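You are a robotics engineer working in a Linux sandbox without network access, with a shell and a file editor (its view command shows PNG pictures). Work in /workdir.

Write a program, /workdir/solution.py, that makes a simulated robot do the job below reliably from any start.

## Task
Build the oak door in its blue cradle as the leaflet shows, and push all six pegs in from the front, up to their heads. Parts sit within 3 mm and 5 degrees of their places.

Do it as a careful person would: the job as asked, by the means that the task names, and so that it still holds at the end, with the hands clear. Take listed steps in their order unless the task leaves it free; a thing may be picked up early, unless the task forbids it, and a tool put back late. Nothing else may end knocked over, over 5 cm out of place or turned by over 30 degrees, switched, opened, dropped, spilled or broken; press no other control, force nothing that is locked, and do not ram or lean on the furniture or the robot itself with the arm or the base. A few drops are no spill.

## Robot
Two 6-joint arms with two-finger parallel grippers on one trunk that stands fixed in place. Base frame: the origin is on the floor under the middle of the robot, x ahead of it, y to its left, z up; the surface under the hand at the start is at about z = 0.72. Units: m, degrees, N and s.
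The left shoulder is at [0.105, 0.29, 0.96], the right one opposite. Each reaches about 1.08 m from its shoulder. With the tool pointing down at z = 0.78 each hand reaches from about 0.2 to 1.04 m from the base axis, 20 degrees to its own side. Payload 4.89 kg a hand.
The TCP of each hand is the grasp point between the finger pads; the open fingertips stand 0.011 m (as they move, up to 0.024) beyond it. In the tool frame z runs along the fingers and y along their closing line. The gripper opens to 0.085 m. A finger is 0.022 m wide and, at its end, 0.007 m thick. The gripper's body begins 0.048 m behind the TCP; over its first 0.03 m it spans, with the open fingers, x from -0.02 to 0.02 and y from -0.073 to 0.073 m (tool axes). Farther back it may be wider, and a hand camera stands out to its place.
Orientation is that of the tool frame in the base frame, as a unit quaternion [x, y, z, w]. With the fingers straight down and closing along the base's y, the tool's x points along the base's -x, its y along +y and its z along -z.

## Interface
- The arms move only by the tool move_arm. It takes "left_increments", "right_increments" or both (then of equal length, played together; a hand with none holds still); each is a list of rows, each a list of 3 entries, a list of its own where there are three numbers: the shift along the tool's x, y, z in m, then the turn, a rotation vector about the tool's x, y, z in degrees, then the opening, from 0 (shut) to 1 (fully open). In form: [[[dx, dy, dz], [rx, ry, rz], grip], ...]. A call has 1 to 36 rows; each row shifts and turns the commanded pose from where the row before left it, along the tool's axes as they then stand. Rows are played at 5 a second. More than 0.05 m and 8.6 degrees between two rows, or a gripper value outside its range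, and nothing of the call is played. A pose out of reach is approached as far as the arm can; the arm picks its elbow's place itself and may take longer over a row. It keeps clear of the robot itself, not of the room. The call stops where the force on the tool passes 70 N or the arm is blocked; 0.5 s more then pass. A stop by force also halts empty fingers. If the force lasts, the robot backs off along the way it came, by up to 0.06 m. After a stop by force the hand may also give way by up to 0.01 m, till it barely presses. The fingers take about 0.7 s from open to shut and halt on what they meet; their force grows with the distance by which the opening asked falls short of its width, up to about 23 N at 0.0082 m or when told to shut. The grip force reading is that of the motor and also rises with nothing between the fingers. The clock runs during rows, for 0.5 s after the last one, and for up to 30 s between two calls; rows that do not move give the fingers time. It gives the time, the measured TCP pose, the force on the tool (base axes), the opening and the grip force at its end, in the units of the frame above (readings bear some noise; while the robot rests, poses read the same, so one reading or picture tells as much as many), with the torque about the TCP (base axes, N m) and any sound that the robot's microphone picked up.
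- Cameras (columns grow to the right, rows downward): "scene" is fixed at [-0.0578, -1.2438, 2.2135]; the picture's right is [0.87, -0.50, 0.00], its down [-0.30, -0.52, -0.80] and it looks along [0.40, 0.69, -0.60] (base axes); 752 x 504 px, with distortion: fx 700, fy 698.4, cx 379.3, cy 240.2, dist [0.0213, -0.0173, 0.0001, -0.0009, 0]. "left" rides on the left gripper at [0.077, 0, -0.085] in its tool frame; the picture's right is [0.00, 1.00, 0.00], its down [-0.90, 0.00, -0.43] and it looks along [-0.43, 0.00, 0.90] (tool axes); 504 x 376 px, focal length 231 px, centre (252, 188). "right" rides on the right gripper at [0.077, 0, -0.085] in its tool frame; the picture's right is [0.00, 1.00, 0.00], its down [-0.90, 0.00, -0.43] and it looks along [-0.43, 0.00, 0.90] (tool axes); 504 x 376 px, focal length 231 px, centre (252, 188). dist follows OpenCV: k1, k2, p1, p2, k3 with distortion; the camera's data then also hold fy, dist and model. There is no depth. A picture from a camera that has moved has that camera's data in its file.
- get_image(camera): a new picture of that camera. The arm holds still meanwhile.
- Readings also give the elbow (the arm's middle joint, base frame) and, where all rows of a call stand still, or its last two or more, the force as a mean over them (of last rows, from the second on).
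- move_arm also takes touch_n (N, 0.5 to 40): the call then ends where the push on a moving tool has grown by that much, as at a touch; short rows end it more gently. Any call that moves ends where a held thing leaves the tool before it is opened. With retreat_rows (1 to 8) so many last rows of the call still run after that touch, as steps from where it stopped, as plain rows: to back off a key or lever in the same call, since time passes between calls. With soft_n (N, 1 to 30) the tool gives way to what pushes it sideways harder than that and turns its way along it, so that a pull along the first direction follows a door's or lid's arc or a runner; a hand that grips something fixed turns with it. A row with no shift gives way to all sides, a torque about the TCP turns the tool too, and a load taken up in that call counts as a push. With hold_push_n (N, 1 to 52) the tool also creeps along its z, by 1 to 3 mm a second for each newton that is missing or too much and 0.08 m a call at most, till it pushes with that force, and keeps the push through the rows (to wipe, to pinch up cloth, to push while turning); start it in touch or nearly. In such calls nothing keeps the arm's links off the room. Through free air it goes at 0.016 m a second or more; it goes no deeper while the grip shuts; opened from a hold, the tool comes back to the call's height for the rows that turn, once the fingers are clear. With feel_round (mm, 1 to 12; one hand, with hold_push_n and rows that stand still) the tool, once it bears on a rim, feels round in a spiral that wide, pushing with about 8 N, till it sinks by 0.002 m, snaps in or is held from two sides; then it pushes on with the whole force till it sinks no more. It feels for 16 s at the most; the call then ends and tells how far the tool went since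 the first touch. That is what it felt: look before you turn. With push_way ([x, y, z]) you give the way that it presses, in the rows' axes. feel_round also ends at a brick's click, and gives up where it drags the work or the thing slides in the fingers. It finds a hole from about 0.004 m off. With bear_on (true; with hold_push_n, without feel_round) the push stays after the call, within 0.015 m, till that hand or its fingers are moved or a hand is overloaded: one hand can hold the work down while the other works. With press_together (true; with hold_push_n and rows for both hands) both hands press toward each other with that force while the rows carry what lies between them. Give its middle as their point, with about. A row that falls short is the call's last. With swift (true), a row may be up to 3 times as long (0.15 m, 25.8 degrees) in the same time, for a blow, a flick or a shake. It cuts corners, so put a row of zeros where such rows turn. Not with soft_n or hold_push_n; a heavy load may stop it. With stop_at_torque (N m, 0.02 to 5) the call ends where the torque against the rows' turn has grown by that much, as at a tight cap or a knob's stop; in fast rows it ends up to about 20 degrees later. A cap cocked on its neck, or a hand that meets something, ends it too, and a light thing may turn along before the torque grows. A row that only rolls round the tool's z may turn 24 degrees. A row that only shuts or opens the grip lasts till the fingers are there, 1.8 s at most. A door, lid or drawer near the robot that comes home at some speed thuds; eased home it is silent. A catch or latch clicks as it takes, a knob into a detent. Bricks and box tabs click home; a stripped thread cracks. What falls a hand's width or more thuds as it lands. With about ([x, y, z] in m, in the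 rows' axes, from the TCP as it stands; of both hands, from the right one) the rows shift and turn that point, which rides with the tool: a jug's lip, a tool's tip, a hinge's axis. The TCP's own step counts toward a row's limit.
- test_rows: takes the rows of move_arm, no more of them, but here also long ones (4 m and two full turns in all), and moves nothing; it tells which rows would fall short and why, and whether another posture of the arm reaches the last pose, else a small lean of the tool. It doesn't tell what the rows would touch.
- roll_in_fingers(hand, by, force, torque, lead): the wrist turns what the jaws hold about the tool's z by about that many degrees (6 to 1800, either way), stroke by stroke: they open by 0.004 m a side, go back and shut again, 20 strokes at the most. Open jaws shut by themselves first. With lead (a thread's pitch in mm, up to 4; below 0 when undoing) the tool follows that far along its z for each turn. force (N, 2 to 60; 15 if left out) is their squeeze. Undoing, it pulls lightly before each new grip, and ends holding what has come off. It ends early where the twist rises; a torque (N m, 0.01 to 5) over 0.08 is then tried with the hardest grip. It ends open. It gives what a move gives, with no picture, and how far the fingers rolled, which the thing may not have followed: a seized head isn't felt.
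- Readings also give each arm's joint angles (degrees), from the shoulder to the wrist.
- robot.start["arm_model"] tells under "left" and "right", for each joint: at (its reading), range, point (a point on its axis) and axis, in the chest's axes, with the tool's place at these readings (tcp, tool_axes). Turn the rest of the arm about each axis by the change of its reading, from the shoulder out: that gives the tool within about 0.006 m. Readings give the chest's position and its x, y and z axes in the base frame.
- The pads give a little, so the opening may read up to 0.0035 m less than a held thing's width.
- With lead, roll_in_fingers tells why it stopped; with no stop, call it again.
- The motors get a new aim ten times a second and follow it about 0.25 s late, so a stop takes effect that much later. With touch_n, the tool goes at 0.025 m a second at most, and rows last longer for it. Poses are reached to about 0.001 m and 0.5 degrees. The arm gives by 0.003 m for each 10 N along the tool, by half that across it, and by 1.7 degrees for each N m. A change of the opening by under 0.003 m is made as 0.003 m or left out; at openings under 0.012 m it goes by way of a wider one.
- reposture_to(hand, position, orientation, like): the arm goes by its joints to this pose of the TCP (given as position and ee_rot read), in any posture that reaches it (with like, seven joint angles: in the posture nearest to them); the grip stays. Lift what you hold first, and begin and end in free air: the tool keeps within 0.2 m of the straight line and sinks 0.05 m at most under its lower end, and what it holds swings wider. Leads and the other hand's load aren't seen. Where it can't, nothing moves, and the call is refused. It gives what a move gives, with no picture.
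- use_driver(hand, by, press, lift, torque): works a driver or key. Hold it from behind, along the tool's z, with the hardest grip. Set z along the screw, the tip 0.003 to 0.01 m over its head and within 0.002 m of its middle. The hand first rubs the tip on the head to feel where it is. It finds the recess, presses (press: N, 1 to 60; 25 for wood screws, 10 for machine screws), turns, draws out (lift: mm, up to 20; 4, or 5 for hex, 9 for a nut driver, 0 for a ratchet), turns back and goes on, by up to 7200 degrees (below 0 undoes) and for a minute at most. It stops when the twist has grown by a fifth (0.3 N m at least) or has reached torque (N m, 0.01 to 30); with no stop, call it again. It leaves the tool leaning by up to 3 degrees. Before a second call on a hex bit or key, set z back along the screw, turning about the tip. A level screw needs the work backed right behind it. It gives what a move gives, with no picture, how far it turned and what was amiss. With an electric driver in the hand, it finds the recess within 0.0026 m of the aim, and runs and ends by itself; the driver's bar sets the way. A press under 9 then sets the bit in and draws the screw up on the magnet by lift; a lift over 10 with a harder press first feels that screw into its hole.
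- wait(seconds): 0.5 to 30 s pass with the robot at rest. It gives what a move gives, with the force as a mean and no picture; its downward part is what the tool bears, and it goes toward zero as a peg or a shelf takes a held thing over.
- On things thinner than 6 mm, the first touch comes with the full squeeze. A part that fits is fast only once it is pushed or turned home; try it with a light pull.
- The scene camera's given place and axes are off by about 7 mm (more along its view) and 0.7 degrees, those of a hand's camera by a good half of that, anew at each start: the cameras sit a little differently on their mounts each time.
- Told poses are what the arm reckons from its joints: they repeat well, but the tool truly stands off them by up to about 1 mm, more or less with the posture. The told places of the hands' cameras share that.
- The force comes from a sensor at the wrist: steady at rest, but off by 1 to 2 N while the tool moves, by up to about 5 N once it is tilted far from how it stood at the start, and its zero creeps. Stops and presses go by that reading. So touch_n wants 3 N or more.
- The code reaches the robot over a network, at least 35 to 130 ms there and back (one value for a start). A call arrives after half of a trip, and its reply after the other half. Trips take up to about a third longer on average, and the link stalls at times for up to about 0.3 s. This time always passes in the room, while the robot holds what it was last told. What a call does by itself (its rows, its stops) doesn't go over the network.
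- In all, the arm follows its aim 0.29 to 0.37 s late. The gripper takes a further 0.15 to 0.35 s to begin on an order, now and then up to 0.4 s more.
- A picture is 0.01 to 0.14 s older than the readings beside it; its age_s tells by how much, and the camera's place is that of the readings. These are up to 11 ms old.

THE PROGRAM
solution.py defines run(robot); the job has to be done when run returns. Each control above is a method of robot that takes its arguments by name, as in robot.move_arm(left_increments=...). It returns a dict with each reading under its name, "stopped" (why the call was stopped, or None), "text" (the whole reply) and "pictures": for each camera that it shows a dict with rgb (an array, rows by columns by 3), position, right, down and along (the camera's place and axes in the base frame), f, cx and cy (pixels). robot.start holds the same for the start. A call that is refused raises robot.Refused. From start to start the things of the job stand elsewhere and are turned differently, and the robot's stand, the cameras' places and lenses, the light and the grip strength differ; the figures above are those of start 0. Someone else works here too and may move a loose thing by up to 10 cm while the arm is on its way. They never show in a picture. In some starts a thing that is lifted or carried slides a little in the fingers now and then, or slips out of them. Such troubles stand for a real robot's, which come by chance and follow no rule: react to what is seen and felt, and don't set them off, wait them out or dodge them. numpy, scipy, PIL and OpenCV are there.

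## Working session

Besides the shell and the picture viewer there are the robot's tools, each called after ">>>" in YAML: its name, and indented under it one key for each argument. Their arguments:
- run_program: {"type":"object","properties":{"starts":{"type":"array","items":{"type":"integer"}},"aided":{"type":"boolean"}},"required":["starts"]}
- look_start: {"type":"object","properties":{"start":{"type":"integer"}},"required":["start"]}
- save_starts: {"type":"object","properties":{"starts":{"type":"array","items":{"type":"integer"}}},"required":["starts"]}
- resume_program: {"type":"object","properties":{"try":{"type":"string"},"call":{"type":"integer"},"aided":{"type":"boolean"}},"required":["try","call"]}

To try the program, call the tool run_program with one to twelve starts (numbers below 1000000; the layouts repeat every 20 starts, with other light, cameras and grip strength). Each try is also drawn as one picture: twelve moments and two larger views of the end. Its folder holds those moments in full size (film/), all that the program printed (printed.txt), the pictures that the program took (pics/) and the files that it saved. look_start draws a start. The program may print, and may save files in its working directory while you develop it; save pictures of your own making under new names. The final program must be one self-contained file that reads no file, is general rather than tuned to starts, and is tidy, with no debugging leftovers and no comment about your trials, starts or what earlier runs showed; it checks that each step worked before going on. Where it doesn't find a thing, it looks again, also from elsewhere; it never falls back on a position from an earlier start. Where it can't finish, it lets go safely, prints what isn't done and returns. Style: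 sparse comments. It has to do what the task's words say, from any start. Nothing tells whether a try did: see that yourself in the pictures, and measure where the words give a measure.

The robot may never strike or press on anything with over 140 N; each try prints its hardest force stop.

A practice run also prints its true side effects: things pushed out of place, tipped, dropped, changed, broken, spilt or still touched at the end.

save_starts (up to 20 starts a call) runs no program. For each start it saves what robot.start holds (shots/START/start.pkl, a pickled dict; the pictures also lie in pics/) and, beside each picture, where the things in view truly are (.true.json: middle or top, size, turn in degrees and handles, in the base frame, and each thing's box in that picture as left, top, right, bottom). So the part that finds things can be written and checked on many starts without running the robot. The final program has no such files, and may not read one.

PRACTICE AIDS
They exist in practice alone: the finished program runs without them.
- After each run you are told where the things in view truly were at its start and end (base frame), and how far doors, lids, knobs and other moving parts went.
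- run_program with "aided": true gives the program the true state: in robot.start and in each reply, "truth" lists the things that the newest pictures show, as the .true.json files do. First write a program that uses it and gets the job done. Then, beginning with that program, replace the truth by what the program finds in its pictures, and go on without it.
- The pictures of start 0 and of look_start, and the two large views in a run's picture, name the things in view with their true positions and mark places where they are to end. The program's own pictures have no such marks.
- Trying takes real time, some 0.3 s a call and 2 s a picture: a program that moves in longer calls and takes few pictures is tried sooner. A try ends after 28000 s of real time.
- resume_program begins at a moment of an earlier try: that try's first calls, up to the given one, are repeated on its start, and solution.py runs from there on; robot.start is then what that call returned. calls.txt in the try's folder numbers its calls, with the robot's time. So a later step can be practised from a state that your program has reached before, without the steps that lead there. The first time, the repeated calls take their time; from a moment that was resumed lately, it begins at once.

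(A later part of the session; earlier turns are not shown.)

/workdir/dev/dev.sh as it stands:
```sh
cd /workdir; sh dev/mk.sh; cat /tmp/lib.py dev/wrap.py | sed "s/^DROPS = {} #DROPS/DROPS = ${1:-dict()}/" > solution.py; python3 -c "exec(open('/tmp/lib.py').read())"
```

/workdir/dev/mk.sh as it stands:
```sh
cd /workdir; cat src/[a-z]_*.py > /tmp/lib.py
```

>>> run_program:
  starts: [212,213,214,215,216,217,218,219]
  aided: false

```text
start 212: the program ran to its end; ended at 812 s after 348 calls; force stops 0; side effects: none; picture: runs/045_start212/film.png
truly, at the start (base frame, m): grooved door stile middle [0.788, 0.396, 0.742], turned -84.0 degrees; grooved door stile middle [0.697, 0.42, 0.742], turned -92.0 degrees; end door rail middle [0.71, 0.64, 0.823], turned -90.0 degrees; centre door rail middle [0.91, 0.64, 0.823], turned -90.0 degrees; end door rail middle [0.81, 0.64, 0.823], turned -90.0 degrees; raised door panel middle [0.84, 0.03, 0.798], turned -90.0 degrees; raised door panel middle [0.92, 0.03, 0.798], turned -90.0 degrees; square headed peg middle [0.741, 0.115, 0.753], turned -90.0 degrees; square headed peg middle [0.741, 0.077, 0.753], turned -90.0 degrees; square headed peg middle [0.741, 0.039, 0.753], turned -90.0 degrees; square headed peg middle [0.741, 0.001, 0.753], turned -90.0 degrees; square headed peg middle [0.741, -0.037, 0.753], turned -90.0 degrees; square headed peg middle [0.741, -0.075, 0.753], turned -90.0 degrees
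truly, at the end (base frame, m): grooved door stile middle [0.89, 0.35, 0.792], turned -90.0 degrees; grooved door stile middle [0.89, 0.35, 0.967], turned 90.0 degrees; end door rail middle [0.89, 0.508, 0.88], turned -90.0 degrees; centre door rail middle [0.89, 0.35, 0.88], turned -90.0 degrees; end door rail middle [0.89, 0.193, 0.88], turned 90.0 degrees; raised door panel middle [0.89, 0.428, 0.879], turned 90.0 degrees; raised door panel middle [0.89, 0.271, 0.879], turned -90.0 degrees; square headed peg middle [0.882, 0.508, 0.798], turned -90.0 degrees; square headed peg middle [0.882, 0.35, 0.798], turned -90.0 degrees; square headed peg middle [0.882, 0.193, 0.798], turned -90.0 degrees; square headed peg middle [0.882, 0.507, 0.962], turned -89.0 degrees; square headed peg middle [0.882, 0.35, 0.962], turned -91.0 degrees; square headed peg middle [0.882, 0.192, 0.962], turned -90.0 degrees
The door is built and all six pegs are in.

start 213: the program ran to its end; ended at 1520 s after 685 calls; force stops 1, the hardest at 87 N; side effects: none; picture: runs/045_start213/film.png
truly, at the start (base frame, m): grooved door stile middle [0.802, 0.097, 0.742], turned -88.0 degrees; grooved door stile middle [0.658, 0.15, 0.742], turned -113.0 degrees; end door rail middle [0.71, 0.44, 0.823], turned -90.0 degrees; centre door rail middle [0.91, 0.44, 0.823], turned -90.0 degrees; end door rail middle [0.81, 0.44, 0.823], turned -90.0 degrees; raised door panel middle [0.84, -0.17, 0.798], turned -90.0 degrees; raised door panel middle [0.92, -0.17, 0.798], turned -90.0 degrees; square headed peg middle [0.741, -0.085, 0.753], turned -90.0 degrees; square headed peg middle [0.741, -0.123, 0.753], turned -90.0 degrees; square headed peg middle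 [0.741, -0.161, 0.753], turned -90.0 degrees; square headed peg middle [0.741, -0.199, 0.753], turned -90.0 degrees; square headed peg middle [0.741, -0.237, 0.753], turned -90.0 degrees; square headed peg middle [0.741, -0.275, 0.753], turned -90.0 degrees
truly, at the end (base frame, m): grooved door stile middle [0.89, 0.151, 0.967], turned 90.0 degrees; grooved door stile middle [0.89, 0.15, 0.792], turned -90.0 degrees; end door rail middle [0.89, 0.308, 0.88], turned -90.0 degrees; centre door rail middle [0.89, 0.15, 0.88], turned -90.0 degrees; end door rail middle [0.89, -0.007, 0.88], turned 90.0 degrees; raised door panel middle [0.89, 0.228, 0.879], turned -90.0 degrees; raised door panel middle [0.89, 0.071, 0.879], turned 90.0 degrees; square headed peg middle [0.882, 0.308, 0.798], turned -92.0 degrees; square headed peg middle [0.882, 0.15, 0.798], turned -90.0 degrees; square headed peg middle [0.882, -0.007, 0.798], turned -90.0 degrees; square headed peg middle [0.882, 0.308, 0.962], turned -91.0 degrees; square headed peg middle [0.882, 0.15, 0.962], turned -90.0 degrees; square headed peg middle [0.882, -0.007, 0.962], turned -90.0 degrees
The door is built and all six pegs are in.

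start 214: the program ran to its end; ended at 889 s after 397 calls; force stops 0; side effects: none; picture: runs/045_start214/film.png
truly, at the start (base frame, m): grooved door stile middle [0.751, 0.393, 0.742], turned -91.0 degrees; grooved door stile middle [0.812, 0.309, 0.742], turned -93.0 degrees; end door rail middle [0.71, 0.64, 0.823], turned -90.0 degrees; centre door rail middle [0.91, 0.64, 0.823], turned -90.0 degrees; end door rail middle [0.81, 0.64, 0.823], turned -90.0 degrees; raised door panel middle [0.84, 0.03, 0.798], turned -90.0 degrees; raised door panel middle [0.92, 0.03, 0.798], turned -90.0 degrees; square headed peg middle [0.741, 0.115, 0.753], turned -90.0 degrees; square headed peg middle [0.741, 0.077, 0.753], turned -90.0 degrees; square headed peg middle [0.741, 0.039, 0.753], turned -90.0 degrees; square headed peg middle [0.741, 0.001, 0.753], turned -90.0 degrees; square headed peg middle [0.741, -0.037, 0.753], turned -90.0 degrees; square headed peg middle [0.741, -0.075, 0.753], turned -90.0 degrees
truly, at the end (base frame, m): grooved door stile middle [0.89, 0.351, 0.792], turned -90.0 degrees; grooved door stile middle [0.89, 0.35, 0.967], turned 90.0 degrees; end door rail middle [0.89, 0.508, 0.88], turned -90.0 degrees; centre door rail middle [0.89, 0.35, 0.88], turned -90.0 degrees; end door rail middle [0.89, 0.193, 0.88], turned 90.0 degrees; raised door panel middle [0.89, 0.43, 0.879], turned 90.0 degrees; raised door panel middle [0.89, 0.271, 0.879], turned -90.0 degrees; square headed peg middle [0.882, 0.509, 0.798], turned -91.0 degrees; square headed peg middle [0.882, 0.35, 0.798], turned -89.0 degrees; square headed peg middle [0.882, 0.193, 0.798], turned -90.0 degrees; square headed peg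 middle [0.882, 0.508, 0.962], turned -91.0 degrees; square headed peg middle [0.882, 0.351, 0.962], turned -91.0 degrees; square headed peg middle [0.882, 0.193, 0.962], turned -90.0 degrees
The door is built and all six pegs are in.

start 215: the program ran to its end; ended at 815 s after 363 calls; force stops 0; side effects: none; picture: runs/045_start215/film.png
truly, at the start (base frame, m): grooved door stile middle [0.692, 0.166, 0.742], turned -87.0 degrees; grooved door stile middle [0.612, 0.164, 0.742], turned -84.0 degrees; end door rail middle [0.66, 0.39, 0.823], turned -90.0 degrees; centre door rail middle [0.86, 0.39, 0.823], turned -90.0 degrees; end door rail middle [0.76, 0.39, 0.823], turned -90.0 degrees; raised door panel middle [0.79, -0.22, 0.798], turned -90.0 degrees; raised door panel middle [0.87, -0.22, 0.798], turned -90.0 degrees; square headed peg middle [0.691, -0.135, 0.753], turned -90.0 degrees; square headed peg middle [0.691, -0.173, 0.753], turned -90.0 degrees; square headed peg middle [0.691, -0.211, 0.753], turned -90.0 degrees; square headed peg middle [0.691, -0.249, 0.753], turned -90.0 degrees; square headed peg middle [0.691, -0.287, 0.753], turned -90.0 degrees; square headed peg middle [0.691, -0.325, 0.753], turned -90.0 degrees
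truly, at the end (base frame, m): grooved door stile middle [0.84, 0.1, 0.792], turned -90.0 degrees; grooved door stile middle [0.84, 0.1, 0.967], turned 90.0 degrees; end door rail middle [0.84, 0.258, 0.88], turned -90.0 degrees; centre door rail middle [0.84, 0.101, 0.88], turned -90.0 degrees; end door rail middle [0.84, -0.057, 0.88], turned 90.0 degrees; raised door panel middle [0.84, 0.179, 0.879], turned -90.0 degrees; raised door panel middle [0.84, 0.023, 0.879], turned -90.0 degrees; square headed peg middle [0.832, 0.258, 0.798], turned -90.0 degrees; square headed peg middle [0.832, 0.101, 0.798], turned -91.0 degrees; square headed peg middle [0.832, -0.057, 0.798], turned -90.0 degrees; square headed peg middle [0.832, 0.258, 0.962], turned -90.0 degrees; square headed peg middle [0.832, -0.057, 0.962], turned -90.0 degrees
The door is built and all six pegs are in.

start 216: the program ran to its end; ended at 960 s after 410 calls; force stops 0; side effects: none; picture: runs/045_start216/film.png
truly, at the start (base frame, m): grooved door stile middle [0.744, 0.236, 0.742], turned -96.0 degrees; grooved door stile middle [0.672, 0.192, 0.742], turned -94.0 degrees; end door rail middle [0.66, 0.49, 0.823], turned -90.0 degrees; centre door rail middle [0.86, 0.49, 0.823], turned -90.0 degrees; end door rail middle [0.76, 0.49, 0.823], turned -90.0 degrees; raised door panel middle [0.79, -0.12, 0.798], turned -90.0 degrees; raised door panel middle [0.87, -0.12, 0.798], turned -90.0 degrees; square headed peg middle [0.691, -0.035, 0.753], turned -90.0 degrees; square headed peg middle [0.691, -0.073, 0.753], turned -90.0 degrees; square headed peg middle [0.691, -0.111, 0.753], turned -90.0 degrees; square headed peg middle [0.691, -0.149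, 0.753], turned -90.0 degrees; square headed peg middle [0.691, -0.187, 0.753], turned -90.0 degrees; square headed peg middle [0.691, -0.225, 0.753], turned -90.0 degrees
truly, at the end (base frame, m): grooved door stile middle [0.84, 0.199, 0.792], turned -90.0 degrees; grooved door stile middle [0.84, 0.2, 0.967], turned -90.0 degrees; end door rail middle [0.84, 0.357, 0.88], turned -90.0 degrees; centre door rail middle [0.84, 0.199, 0.88], turned -90.0 degrees; end door rail middle [0.84, 0.042, 0.88], turned 90.0 degrees; raised door panel middle [0.84, 0.12, 0.879], turned -90.0 degrees; raised door panel middle [0.84, 0.277, 0.879], turned -90.0 degrees; square headed peg middle [0.832, 0.357, 0.798], turned -89.0 degrees; square headed peg middle [0.832, 0.199, 0.798], turned -90.0 degrees; square headed peg middle [0.832, 0.042, 0.798], turned -89.0 degrees; square headed peg middle [0.832, 0.357, 0.962], turned -88.0 degrees; square headed peg middle [0.832, 0.2, 0.962], turned -91.0 degrees; square headed peg middle [0.832, 0.042, 0.962], turned -90.0 degrees
The door is built and all six pegs are in.

start 217: the program ran to its end; ended at 782 s after 344 calls; force stops 0; side effects: none; picture: runs/045_start217/film.png
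truly, at the start (base frame, m): grooved door stile middle [0.709, 0.236, 0.742], turned -82.0 degrees; grooved door stile middle [0.617, 0.192, 0.742], turned -81.0 degrees; end door rail middle [0.66, 0.49, 0.823], turned -90.0 degrees; centre door rail middle [0.86, 0.49, 0.823], turned -90.0 degrees; end door rail middle [0.76, 0.49, 0.823], turned -90.0 degrees; raised door panel middle [0.79, -0.12, 0.798], turned -90.0 degrees; raised door panel middle [0.87, -0.12, 0.798], turned -90.0 degrees; square headed peg middle [0.691, -0.035, 0.753], turned -90.0 degrees; square headed peg middle [0.691, -0.073, 0.753], turned -90.0 degrees; square headed peg middle [0.691, -0.111, 0.753], turned -90.0 degrees; square headed peg middle [0.691, -0.149, 0.753], turned -90.0 degrees; square headed peg middle [0.691, -0.187, 0.753], turned -90.0 degrees; square headed peg middle [0.691, -0.225, 0.753], turned -90.0 degrees
truly, at the end (base frame, m): grooved door stile middle [0.84, 0.2, 0.792], turned -90.0 degrees; grooved door stile middle [0.84, 0.2, 0.967], turned -90.0 degrees; end door rail middle [0.84, 0.358, 0.88], turned -90.0 degrees; centre door rail middle [0.84, 0.2, 0.88], turned -90.0 degrees; end door rail middle [0.84, 0.042, 0.88], turned 90.0 degrees; raised door panel middle [0.84, 0.278, 0.879], turned -90.0 degrees; raised door panel middle [0.84, 0.12, 0.879], turned -90.0 degrees; square headed peg middle [0.832, 0.357, 0.798], turned -89.0 degrees; square headed peg middle [0.832, 0.2, 0.798], turned -90.0 degrees; square headed peg middle [0.832, 0.043, 0.798], turned -90.0 degrees; square headed peg middle [0.832, 0.358, 0.962], turned -91.0 degrees; square headed peg middle [0.832, 0.2, 0.962], turned -91.0 degrees; square headed peg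 middle [0.832, 0.043, 0.962], turned -90.0 degrees
The door is built and all six pegs are in.

start 218: the program ran to its end; ended at 790 s after 345 calls; force stops 0; side effects: none; picture: runs/045_start218/film.png
truly, at the start (base frame, m): grooved door stile middle [0.783, 0.358, 0.742], turned -81.0 degrees; grooved door stile middle [0.66, 0.351, 0.742], turned -98.0 degrees; end door rail middle [0.71, 0.64, 0.823], turned -90.0 degrees; centre door rail middle [0.91, 0.64, 0.823], turned -90.0 degrees; end door rail middle [0.81, 0.64, 0.823], turned -90.0 degrees; raised door panel middle [0.84, 0.03, 0.798], turned -90.0 degrees; raised door panel middle [0.92, 0.03, 0.798], turned -90.0 degrees; square headed peg middle [0.741, 0.115, 0.753], turned -90.0 degrees; square headed peg middle [0.741, 0.077, 0.753], turned -90.0 degrees; square headed peg middle [0.741, 0.039, 0.753], turned -90.0 degrees; square headed peg middle [0.741, 0.001, 0.753], turned -90.0 degrees; square headed peg middle [0.741, -0.037, 0.753], turned -90.0 degrees; square headed peg middle [0.741, -0.075, 0.753], turned -90.0 degrees
truly, at the end (base frame, m): grooved door stile middle [0.89, 0.35, 0.792], turned -90.0 degrees; grooved door stile middle [0.89, 0.35, 0.967], turned 90.0 degrees; end door rail middle [0.89, 0.508, 0.88], turned -90.0 degrees; centre door rail middle [0.89, 0.351, 0.88], turned -90.0 degrees; end door rail middle [0.89, 0.193, 0.88], turned 90.0 degrees; raised door panel middle [0.89, 0.43, 0.879], turned 90.0 degrees; raised door panel middle [0.89, 0.271, 0.879], turned -90.0 degrees; square headed peg middle [0.882, 0.508, 0.798], turned -89.0 degrees; square headed peg middle [0.882, 0.35, 0.798], turned -89.0 degrees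; square headed peg middle [0.882, 0.193, 0.798], turned -89.0 degrees; square headed peg middle [0.882, 0.508, 0.962], turned -89.0 degrees; square headed peg middle [0.882, 0.351, 0.962], turned -91.0 degrees; square headed peg middle [0.882, 0.193, 0.962], turned -90.0 degrees
The door is built and all six pegs are in.

start 219: the program ran to its end; ended at 985 s after 432 calls; force stops 0; side effects: none; picture: runs/045_start219/film.png
truly, at the start (base frame, m): grooved door stile middle [0.807, 0.168, 0.742], turned -87.0 degrees; grooved door stile middle [0.736, 0.189, 0.742], turned -90.0 degrees; end door rail middle [0.71, 0.44, 0.823], turned -90.0 degrees; centre door rail middle [0.91, 0.44, 0.823], turned -90.0 degrees; end door rail middle [0.81, 0.44, 0.823], turned -90.0 degrees; raised door panel middle [0.84, -0.17, 0.798], turned -90.0 degrees; raised door panel middle [0.92, -0.17, 0.798], turned -90.0 degrees; square headed peg middle [0.741, -0.085, 0.753], turned -90.0 degrees; square headed peg middle [0.741, -0.123, 0.753], turned -90.0 degrees; square headed peg middle [0.741, -0.161, 0.753], turned -90.0 degrees; square headed peg middle [0.741, -0.199, 0.753], turned -90.0 degrees; square headed peg middle [0.741, -0.237, 0.753], turned -90.0 degrees; square headed peg middle [0.741, -0.275, 0.753], turned -90.0 degrees
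truly, at the end (base frame, m): grooved door stile middle [0.89, 0.15, 0.792], turned -90.0 degrees; grooved door stile middle [0.89, 0.15, 0.967], turned 90.0 degrees; end door rail middle [0.89, 0.307, 0.88], turned -90.0 degrees; centre door rail middle [0.89, 0.15, 0.88], turned -90.0 degrees; end door rail middle [0.89, -0.008, 0.88], turned 90.0 degrees; raised door panel middle [0.89, 0.229, 0.879], turned -90.0 degrees; raised door panel middle [0.89, 0.07, 0.879], turned 90.0 degrees; square headed peg middle [0.882, 0.307, 0.798], turned -89.0 degrees; square headed peg middle [0.882, 0.149, 0.798], turned -89.0 degrees; square headed peg middle [0.882, -0.008, 0.798], turned -91.0 degrees; square headed peg middle [0.881, 0.307, 0.962], turned -91.0 degrees; square headed peg middle [0.882, 0.15, 0.962], turned -90.0 degrees; square headed peg middle [0.882, -0.008, 0.962], turned -90.0 degrees
The door is built and all six pegs are in.
```

```bash
cd /workdir; grep -c wait runs/045_*/calls.txt; grep wait runs/045_start213/calls.txt; ls runs/045_start213; cat runs/045_start213/printed.txt; awk '{print $3,$4,$5,$6}' runs/045_start213/calls.txt | sort | uniq -c; grep -n -i -E "stop|force" runs/045_start213/calls.txt | head
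```

```text
runs/045_start212/calls.txt:0
runs/045_start213/calls.txt:3
runs/045_start214/calls.txt:0
runs/045_start215/calls.txt:1
runs/045_start216/calls.txt:1
runs/045_start217/calls.txt:0
runs/045_start218/calls.txt:0
runs/045_start219/calls.txt:1
93 226.9 s wait
374 878.9 s wait
604 1346.2 s wait
calls.txt
film
film.png
pics
printed.txt
solution.py
The door is built and all six pegs are in.
    198 s get_image  
    484 s move_arm  
      3 s wait  
```

View /workdir/runs/045_start213/film.png

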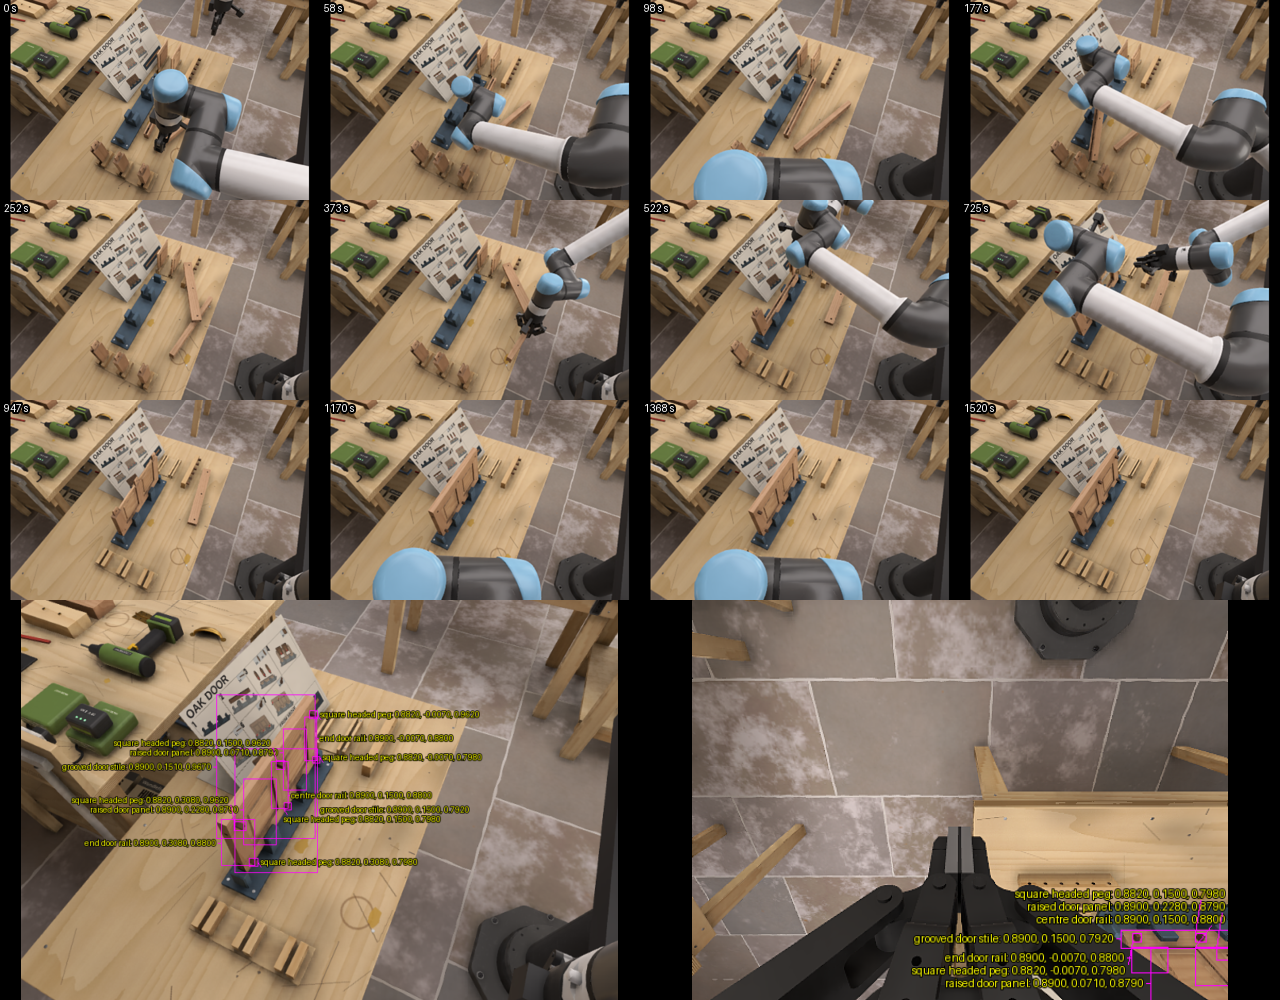

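```bash
cd /workdir; sed -n 18,135p runs/045_start213/calls.txt | awk '{printf "%s:%s%s ", $1,$2,($4=="move_arm"?"m":($4=="wait"?"W":"p"))}'; echo; ls runs/045_start213/pics/*.png | xargs -n1 basename | head -70 | tr '\n' ' '; cat runs/045_start213/pics/0[2-3]*.json | head -30 | cut -c1-600 | head -3; cat src/d_hand.py; sed -n 262,316p src/h_job.py
```

```text
18:27.8p 19:50.6m 20:52.9m 21:57.6m 22:59.9m 23:59.9p 24:64.6m 25:64.7p 26:67.5m 27:69.5m 28:71.2m 29:75.3m 30:77.2m 31:81.7m 32:85.1m 33:85.1p 34:87.2m 35:87.2p 36:89.5m 37:89.6p 38:91.7m 39:91.8p 40:95.8m 41:95.8p 42:97.9m 43:98.0p 44:101.3m 45:104.8m 46:104.8p 47:107.1m 48:107.2p 49:109.4m 50:109.5p 51:111.6m 52:111.6p 53:114.6m 54:114.7p 55:118.4m 56:123.8m 57:123.8p 58:128.4m 59:128.4p 60:129.9m 61:132.4m 62:134.4m 63:138.8m 64:141.7m 65:144.4m 66:146.5m 67:151.9m 68:151.9p 69:152.0p 70:160.8m 71:163.8m 72:163.8p 73:163.9p 74:177.3m 75:179.6m 76:181.4m 77:185.2m 78:188.7m 79:193.8m 80:193.9p 81:193.9p 82:198.3m 83:200.7m 84:202.6m 85:204.4m 86:206.5m 87:208.7m 88:212.7m 89:214.6m 90:217.8m 91:220.9m 92:224.9m 93:226.9W 94:228.4m 95:232.5m 96:235.9m 97:235.9p 98:238.0m 99:238.1p 100:240.4m 101:240.4p 102:242.6m 103:242.6p 104:246.4m 105:246.5p 106:248.8m 107:248.8p 108:252.1m 109:255.6m 110:255.7p 111:258.0m 112:258.1p 113:260.3m 114:260.4p 115:262.5m 116:262.5p 117:265.5m 118:265.6p 119:298.6m 120:303.0m 121:303.1p 122:306.6m 123:306.6p 124:311.1m 125:315.1m 126:315.1p 127:318.6m 128:318.6p 129:325.2m 130:328.7m 131:328.8p 132:332.3m 133:332.3p 134:336.1m 135:340.8m 
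000_left.png 000_right.png 000_scene.png 004_left.png 006_left.png 008_left.png 011_left.png 015_right.png 017_right.png 019_right.png 022_right.png 029_left.png 032_right.png 043_left.png 045_left.png 047_left.png 050_left.png 052_left.png 055_left.png 059_right.png 061_right.png 063_right.png 066_right.png 068_right.png 072_left.png 075_right.png 086_right.png 087_left.png 091_right.png 092_left.png 101_right.png 102_left.png 121_left.png 124_left.png 126_left.png 128_left.png 130_left.png 132_left.png 136_right.png 138_right.png 140_right.png 142_right.png 145_right.png 149_left.png 151_left.png 155_right.png 157_right.png 160_left.png 163_left.png 166_right.png 168_right.png 171_right.png 173_left.png 184_left.png 185_right.png 199_right.png 200_left.png 203_right.png 204_left.png 208_left.png 209_right.png 213_left.png 214_right.png 218_left.png 227_right.png 228_left.png 234_left.png 235_right.png 238_left.png 239_right.png {"position": [0.5196, -0.0334, 1.1594], "right": [-0.2903, 0.9569, 0.0], "down": [0.5649, 0.1713, 0.8072], "along": [0.7724, 0.2343, -0.5904], "f": 231.4, "cx": 252.0, "cy": 188.0, "age_s": 0.037}{"position": [0.8049, 0.2225, 0.8505], "right": [0.9982, 0.0466, -0.0361], "down": [0.058, -0.6645, 0.7451], "along": [0.0107, -0.7458, -0.6661], "f": 231.4, "cx": 252.0, "cy": 188.0, "age_s": 0.039}{"position": [0.5561, 0.0431, 0.9442], "right": [-0.2019, 0.9795, -0.0029], "down": [0.3688, 0.0788, 0.9262], "along": [0.9073, 0.1859, -0.3771], "f": 231.4, "cx": 252.0, "cy": 188.0, "age_s": 0.035}


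# ---------------------------------------------------------------- moving a hand

STANDOFF = 45
NOWHERE = shift(-2000 * Z)


class Hand:
    def __init__(self, robot, side):
        self.robot, self.side = robot, side
        start = robot.start
        self.chain = Chain(side, 1000 * np.add(start["chest position"], start["arm_model"][side]["point"][0]))
        self.read(start)
        self.aim, self.opening = self.pose, OPEN
        self.mount = Body(None, inv(self.pose) @ camera_pose(start["pictures"][side]))
        self.rest = shift(self.chain.base + (320, 20 * self.chain.mirror[1], 150)) @ HALF_TURNS[1]
        self.parked = self.spheres([self.chain.joints(self.rest)])
        self.other = self.load = self.hold = None
        self.claim, self.brink = [], 0

    def read(self, reply):
        def get(name):
            return np.array(reply[f"{self.side}_{name}"], float)

        self.pose = shift(1000 * get("position"))
        self.pose[:3, :3] = Rotation.from_quat(get("ee_rot")).as_matrix()
        self.force, self.width = get("contact_force"), 1000 * float(get("gripper_width"))
        self.angles = np.delete(get("joint angles"), 2)

    def look(self, picture=None):
        picture = picture or self.robot.get_image(camera=self.side)["pictures"][self.side]
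        return View(picture, self.mount, [Body(hand_shape(round(h.width)), h.pose) for h in (self, self.other)])

    def viewpoint(self, point, heading, dip, distance):
        """The tool pose from which a point shows well clear of the fingers."""
        sight = shift(point) @ turn(Z, heading) @ turn(Y, dip) @ shift(-distance * X)
        return sight @ turn(Y, -16) @ frame(0 * X, Y, Z, X) @ inv(self.mount.pose)

    def play(self, poses, **options):
        """Sends a row for each pose; gives the reason if the robot stopped short."""
        steps = [untwist(inv(a) @ b) for a, b in zip([self.aim] + poses, poses)]
        rows = [[(s[:3] / 1000).tolist(), s[3:].tolist(), self.opening / OPEN] for s in steps]
        for i in range(0, len(rows), 36):
            reply = self.robot.move_arm(**{f"{self.side}_increments": rows[i:i + 36]}, **options)
            self.read(reply)
            self.other.read(reply)
            stopped, barred = reply["stopped"], any("out of reach" in key for key in reply)
            if stopped or barred:
                break
        self.aim = self.pose if stopped or barred else poses[-1]
        for hand in (self, self.other):
            hand.mind_load(stopped or "")
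        if barred and not stopped:
            raise Trouble(f"the {self.side} arm fell short")
        return stopped

    def mind_load(self, report):
        """A part that slips may be caught again by a thinner end as the fingers close."""
        if not self.load:
            return
        slipped = f"{self.side} hand" in report and "left the tool" in report
        if slipped:
            self.read(self.robot.wait(seconds=1.5))
        self.load.pose = self.pose @ self.hold
        if self.width < 4:
            self.load.pose, self.load = NOWHERE, None
            raise Trouble("the part slipped out of the fingers")
        if slipped:
            raise Trouble("the part slipped in the fingers")

    def follow(self, path, pace, **options):
        """Moves along closely spaced poses at up to pace mm a row, easing in and out."""
        steps = np.array([untwist(inv(a) @ b) for a, b in zip(path, path[1:])])
        rows = np.r_[0, np.cumsum(np.maximum(norm(steps[:, :3], axis=1) / pace, norm(steps[:, 3:], axis=1) / 7))]
        count = int(np.ceil(rows[-1] + 1.01))
        speed = np.r_[0.5, np.ones(count - 2), 0.5]
        marks = np.interp(np.cumsum(speed) / speed.sum() * rows[-1], rows, np.arange(len(path)))
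        at = np.minimum(marks.astype(int), len(path) - 2)
        return self.play([between(path[i], path[i + 1], m - i) for i, m in zip(at, marks)] + path[-1:], **options)

    def slide(self, goal, pace=12, **options):
        if any(self.chain.joints(between(self.aim, goal, t)) is None for t in (0.5, 1)):
            raise Trouble(f"the {self.side} hand can't reach that far")
        return self.follow([self.aim, goal], pace, **options)

    def settle(self, goal, back, tolerance):
        """Brings the load to a pose, backing off to come again where the joints stick."""
        aim = goal
        for tries_left in (2, 1, 0):
            stopped = self.slide(aim, 3, touch_n=6)
            error = apply(goal @ self.hold, self.load.shape.corners) - self.load.corners()
            if stopped or not tries_left or norm(np.cross(error, back), axis=1).max() < norm(back) * tolerance:
                return
            aim = between(aim, goal @ inv(self.pose) @ aim, 0.8)
            self.slide(shift(back) @ aim, 4)

    def set_opening(self, width):
        self.opening = float(np.clip(width, 0, OPEN))
        return self.play([self.aim] * 4)

    def back_off(self, **options):
        self.slide(self.aim @ shift(-STANDOFF * Z), 10, **options)

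    def spheres(self, qs, width=None, load=None):
        balls = hand_balls(round(width or max(self.width, self.opening)))[0]
        return self.chain.balls(qs, balls if load is None else np.r_[balls, load])

    def rooms(self, qs, bodies, load=None, berth=10):
        """For each posture, the clearance of the arm, its hand and its load from some bodies and the other arm."""
        own, other = self.spheres(qs, load=load), self.other
        apart = gaps(own, other.spheres([other.angles] + other.claim)) - berth
        return np.minimum(distances(*own, bodies), apart).reshape(len(qs), -1).min(1)

    def route(self, goal, bodies):
        """The legs of a free way to a pose, each as tool poses with the pace between them, or None."""
        q = self.chain.joints(goal)
        load = carried_balls(self.load.shape, self.hold) if self.load else None
        bodies = [b for b in bodies if b is not self.load]
        brink = min(self.brink, self.pose[0, 3] - 30, goal[0, 3] - 30) if self.load else -np.inf

        def rooms(qs):
            return np.minimum(self.rooms(qs, bodies, load), self.chain.forward(qs)[0][:, 0, 3] - brink)

        nodes = q is not None and find_path(self.chain, self.angles, q, rooms)
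        if not nodes:
            return None
        lines = [joint_line(a, b, 1.5)[1:] for a, b in zip(nodes, nodes[1:])]
        return [(list(self.chain.forward(line)[0]), np.clip(2 * rooms(line), 8, 25 if self.load else 40))
                for line in lines if len(line)]

    def travel(self, route):
        for path, paces in route:
            stopped = self.follow([self.aim] + path, paces)
            if stopped:
                raise Trouble(f"the {self.side} hand was stopped: {stopped}")
            # The rows are relative, so the robot's aim drifts away from the one kept here.
            self.aim = between(self.aim, self.pose, 0.75)
            swung = [Body(part.shape, pads @ turn(Y, angle) @ inv(pads) @ part.pose) for angle in range(-60, 61, 20)]
            scores = [[snap(views, body, others, slides, pads, 0.03) for _ in range(2)][1] for body in swung]
            if max(scores) > snap(views, part, others, lattice([0])) + 0.05:
                part.pose = swung[np.argmax(scores)].pose
        return firmness((2, 0.7, 2, 0.12, 1.3 * step, 0.12), inv(pads) @ part.pose)

    def carry(self, hand, goal):
        """Takes the load to a pose by a lane in front of the cradle, where it stays within reach if it falls."""
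        for tool in (hand.pose, goal) if norm((hand.pose - goal)[:3, 3]) > 90 else ():
            behind = apply(inv(self.cradle.pose), (tool @ hand.hold)[:3, 3])[0] - LANE
            hand.travel(behind > 35 and hand.route(self.along(-behind * X) @ tool, self.obstacles()) or [])
        self.move(hand, goal)

    def hand_over(self, giver, steps):
        """Passes the held part to the other hand, for its seat or for a better grip of this one."""
        part, taker = giver.load, giver.other
        giving, finals = Plan(0, giver, giver.hold, giver.width), self.seatings(self.hands, part, steps)
        found = self.meeting(part, giving, finals, 40)
        if not found:
            options = ranked(self.any_plans(part.shape, [taker]))[:400:3]
            meetings = (self.meeting(part, giving, [option]) for option in options)
            found = next((m for m in meetings if m and self.meeting(part, m[0], finals)), None)
        if found:
            self.park(taker)
            self.carry(giver, found[1] @ inv(giver.hold))
            self.pick(part, found[0])
        return bool(found)

    def set_down(self, hand, steps=()):
        part, tool = hand.load, self.resting_place(hand, steps)
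        self.park(hand.other)
        self.move(hand, shift(40 * Z) @ tool)
        hand.slide(tool, 6, touch_n=5)
        hand.slide(shift(-15 * Z) @ hand.aim, 2, touch_n=4)
        part.pose = shift((self.cradle.pose[2, 3] - part.corners()[:, 2].min()) * Z) @ part.pose
        self.release(hand)

    def hover(self, hand, opening, above):
        self.park(hand.other)
        self.park(hand)
        hand.set_opening(opening)
        self.move(hand, above)

    def feel_down(self, hand, opening, above, touching):
        self.hover(hand, opening, above)
        hand.slide(between(above, touching, 0.8), 6)
        if not hand.slide(between(above, touching, 1.25), 2, touch_n=4):
            raise Trouble("the fingertips found nothing to bear on")

    def shove(self, part):
        """Pushes a part away from what hems it in; tells whether it could be tried."""
        paths = (path for offset in self.openings(part) for path in self.shoves(part, offset))
        found = next(filter(None, (self.easiest(part, 1, path) for path in paths)), None)
        if found:
            hand, (above, start, _, end) = foundxargs: basename: terminated by signal 13
```

```bash
cd /workdir; python3 - <<'E'
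import cv2,numpy as np
n=['029_left','032_right','045_left','072_left','075_right','086_right','087_left','091_right','092_left','101_right','102_left','126_left']
ims=[]
for k in n:
    im=cv2.rotate(cv2.imread(f'runs/045_start213/pics/{k}.png'),cv2.ROTATE_180); cv2.putText(im,k,(5,370),0,.7,(0,255,255),2); ims.append(im)
cv2.imwrite('v/m213.png',cv2.resize(np.vstack([np.hstack(ims[i:i+4]) for i in (0,4,8)]),None,fx=.9,fy=.9,interpolation=cv2.INTER_AREA))
E
sh dev/dev.sh; sed -n 80,200p dev/wrap.py | cut -c1-200
```

```text
    try: _press(self, hand, step)
    finally: _n["press"] = None; log("  CHECK", step.name, "ok" if step in self.placed else "BAD")
Job.press_home = press_home
_slide = Hand.slide
def slide(self, goal, *a, **o):
    st = _slide(self, goal, *a, **o); step = _n.get("press")
    if step and o:
        job = _n["job"]; out = job.along(step.out)[:3, 3]; c = min(apply(self.pose, box(11, 0, fingertip(0))), key=out.dot)
        log("  felt", step.name, o["touch_n"], (c - apply(job.goal(step), PEG.lo * X)).round(1), "F", self.force.round(1))
    return st
Hand.slide = slide
_insert = Job.insert
def insert(self, hand, step, aside):
    ok = _insert(self, hand, step, aside); log("  INSERT", step.name, "ok" if ok else "MISS", "goal", rel(self.goal(step))[:3].round(1), "part", rel(hand.load.pose)[:3].round(1)); return ok
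Job.insert = insert
_check = Job.check
def check(self, step, part, *a):
    try: _check(self, step, part, *a)
    finally: log("  CHECK", step.name, "ok" if step in self.placed else "BAD", untwist(inv(self.goal(step)) @ part.pose).round(1))
Job.check = check
def dump_state(job, name):
    st = dict(cradle=job.cradle.pose.tolist(), loose=[(SHAPES[b.shape], b.pose.tolist()) for b in job.loose], racks=[(SHAPES[b.shape], b.pose.tolist()) for b in job.racks],
              placed={s.name: b.pose.tolist() for s, b in job.placed.items()}, call=_n["calls"],
              hands=[dict(mount=h.mount.pose.tolist(), aim=h.aim.tolist(), opening=h.opening, brink=h.brink, load=job.loose.index(h.load) if h.load else None, hold=None if h.hold is None else h.hold.t
    pickle.dump(st, open(name, "wb"))
_advance = Job.advance
def advance(self, step):
    dump_state(self, "state%03d.pkl" % _n["calls"]); return _advance(self, step)
Job.advance = advance
_tour = Job.tour
def tour(self, *a):
    dump_state(self, "state%03d.pkl" % _n["calls"]) if self.loose else None
    v = _tour(self, *a); _n["tours"] = _n.get("tours", 0) + 1; d = pack(v, self.scene()); d["truth"] = _n.get("truth"); pickle.dump(d, open("tour%d.pkl" % _n["tours"], "wb")); return v
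Job.tour = tour
_hfind = Hunt.find
def hfind(self, part, known, *a):
    ok = _hfind(self, part, known, *a); log("  HUNT", NM[part.shape], ok, "tour", _n["tours"], rel(part.pose)[:3].round(0), "up", part.pose[2, :3], "sup %.2f agree %.2f" % (support(self.views, part, k
Hunt.find = hfind
def note(name):
    f = getattr(Job, name)
    def g(self, *a, **k):
        log("== " + name, "real %.0fs" % (time.time() - _n["t0"])); out = f(self, *a, **k)
        if out is not None: log("  ", name, "->", out)
        return out
    setattr(Job, name, g)
for name in ("hand_over", "set_down", "take_stock", "looks_seated", "rake", "shove", "tip_up", "free_up", "recover"):
    if hasattr(Job, name): note(name)
DROPS = {} #DROPS
_travel = Hand.travel
def travel(self, route):
    job = _n["job"]; steps = job.due(); key = steps[0].name if steps else None
    if self.load and key in DROPS and key not in _n and route:
        if _n["rng"].random() < DROPS[key]:
            _n[key] = 1
            path = [self.aim] + sum((p for p, _ in route), []); end = path[-1]; k = int(_n["rng"].integers(max(1, len(path) // 5), len(path)))
            self.follow(path[:k + 1], 25); log("  DROP", key, "from", rel(self.load.pose)[:3].round(0))
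            part, self.load = self.load, None; self.opening = self.width + 8
            self.follow(path[k:k + 6] + path[min(k + 5, len(path) - 1):][:1], 12); self.play([self.aim] * 5); self.opening = 0; self.play([self.aim] * 4)
            self.load = part; self.mind_load(""); self.load.pose = self.pose @ self.hold
            return self.travel(self.route(end, job.obstacles()))
    return _travel(self, route)
Hand.travel = travel
_init = Job.__init__
def init(self, robot): _n["job"] = self; _n["rng"] = np.random.default_rng(int(robot.start["pictures"]["left"]["rgb"].sum())); _init(self, robot)
Job.__init__ = init
_trouble = Trouble.__init__
def trouble(self, *a): log("!! TROUBLE", *a); Exception.__init__(self, *a)
Trouble.__init__ = trouble
_run = run
def run(robot):
    try: _run(Spy(robot))
    except Exception: log(traceback.format_exc()); print(traceback.format_exc()[-300:])
    log("done real %.0fs" % (time.time() - _n["t0"]))
```

View /workdir/v/m213.png

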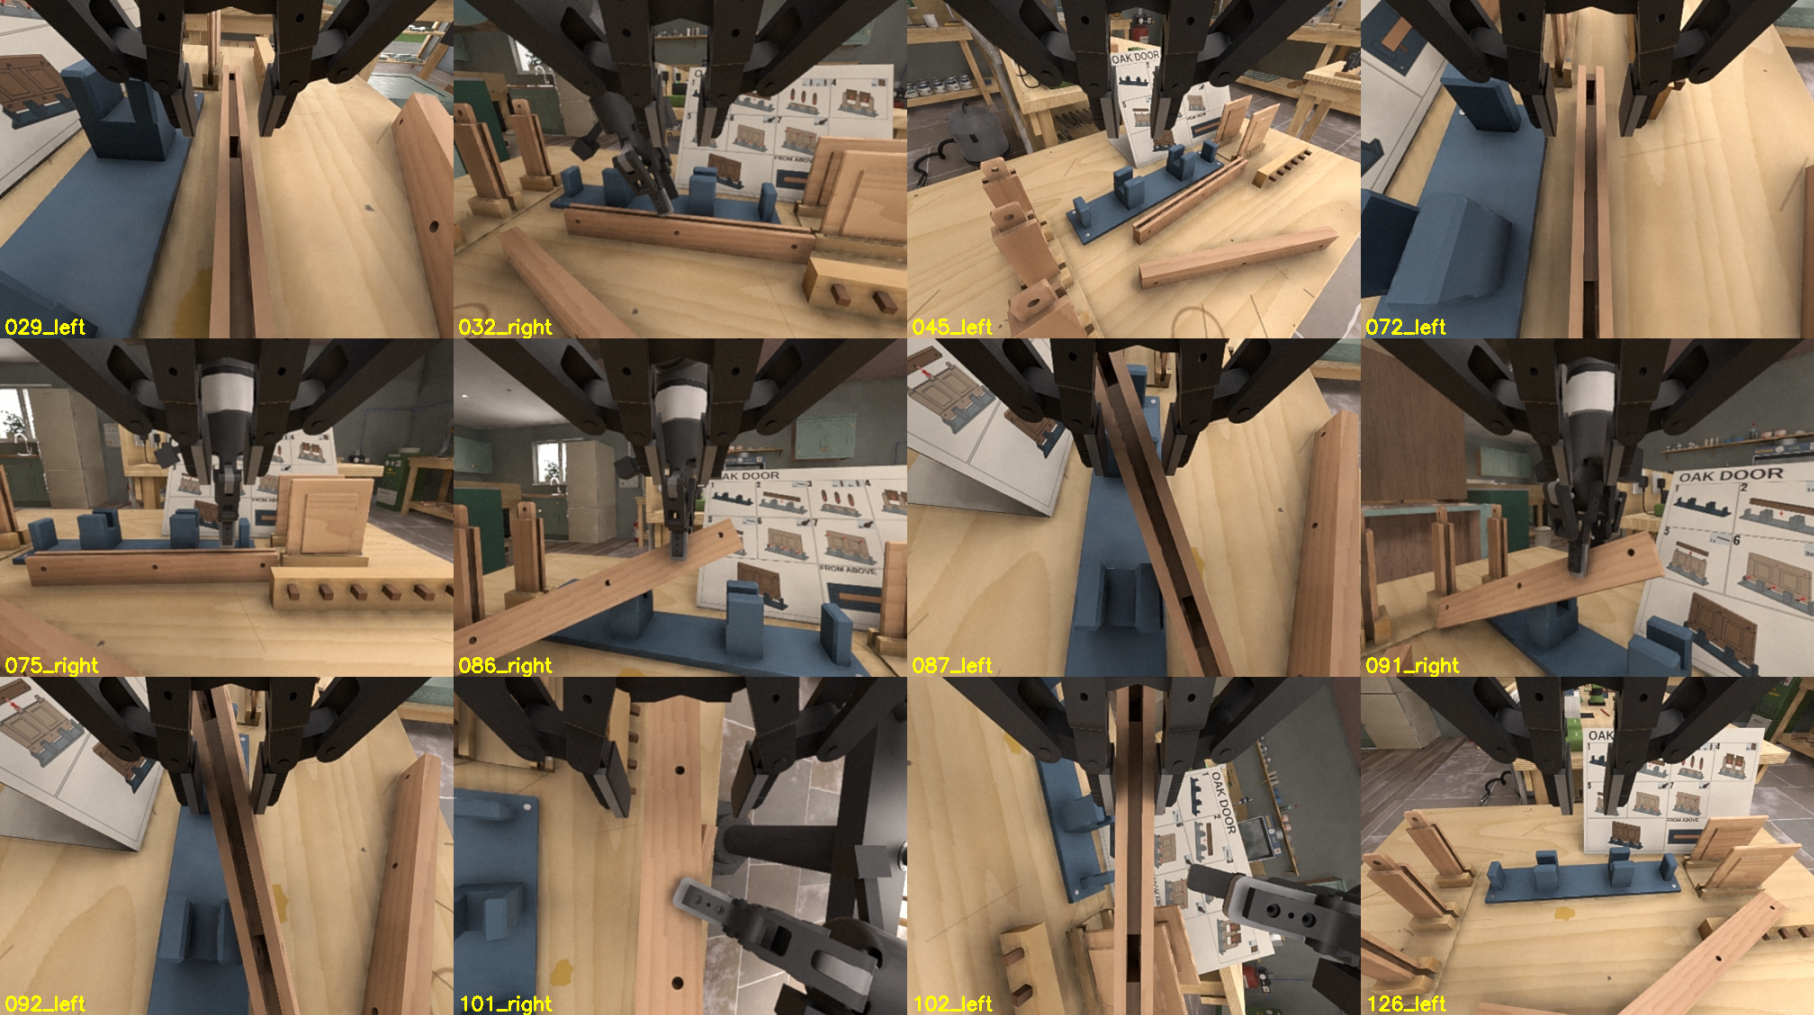

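>>> run_program:
  starts: [213]
  aided: false

```text
start 213: the program ran to its end; ended at 1061 s after 468 calls; force stops 0; side effects: none; picture: runs/046_start213/film.png
truly, at the start (base frame, m): grooved door stile middle [0.802, 0.097, 0.742], turned -88.0 degrees; grooved door stile middle [0.658, 0.15, 0.742], turned -113.0 degrees; end door rail middle [0.71, 0.44, 0.823], turned -90.0 degrees; centre door rail middle [0.91, 0.44, 0.823], turned -90.0 degrees; end door rail middle [0.81, 0.44, 0.823], turned -90.0 degrees; raised door panel middle [0.84, -0.17, 0.798], turned -90.0 degrees; raised door panel middle [0.92, -0.17, 0.798], turned -90.0 degrees; square headed peg middle [0.741, -0.085, 0.753], turned -90.0 degrees; square headed peg middle [0.741, -0.123, 0.753], turned -90.0 degrees; square headed peg middle [0.741, -0.161, 0.753], turned -90.0 degrees; square headed peg middle [0.741, -0.199, 0.753], turned -90.0 degrees; square headed peg middle [0.741, -0.237, 0.753], turned -90.0 degrees; square headed peg middle [0.741, -0.275, 0.753], turned -90.0 degrees
truly, at the end (base frame, m): grooved door stile middle [0.89, 0.15, 0.792], turned -90.0 degrees; grooved door stile middle [0.89, 0.15, 0.967], turned 90.0 degrees; end door rail middle [0.89, -0.008, 0.88], turned 90.0 degrees; centre door rail middle [0.89, 0.15, 0.88], turned -90.0 degrees; end door rail middle [0.89, 0.308, 0.88], turned -90.0 degrees; raised door panel middle [0.89, 0.228, 0.879], turned 90.0 degrees; raised door panel middle [0.89, 0.07, 0.879], turned 90.0 degrees; square headed peg middle [0.882, 0.308, 0.798], turned -90.0 degrees; square headed peg middle [0.882, 0.15, 0.798], turned -90.0 degrees; square headed peg middle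 [0.882, -0.007, 0.798], turned -91.0 degrees; square headed peg middle [0.882, 0.308, 0.962], turned -90.0 degrees; square headed peg middle [0.882, 0.151, 0.962], turned -91.0 degrees; square headed peg middle [0.882, -0.007, 0.962], turned -90.0 degrees
The door is built and all six pegs are in.
```

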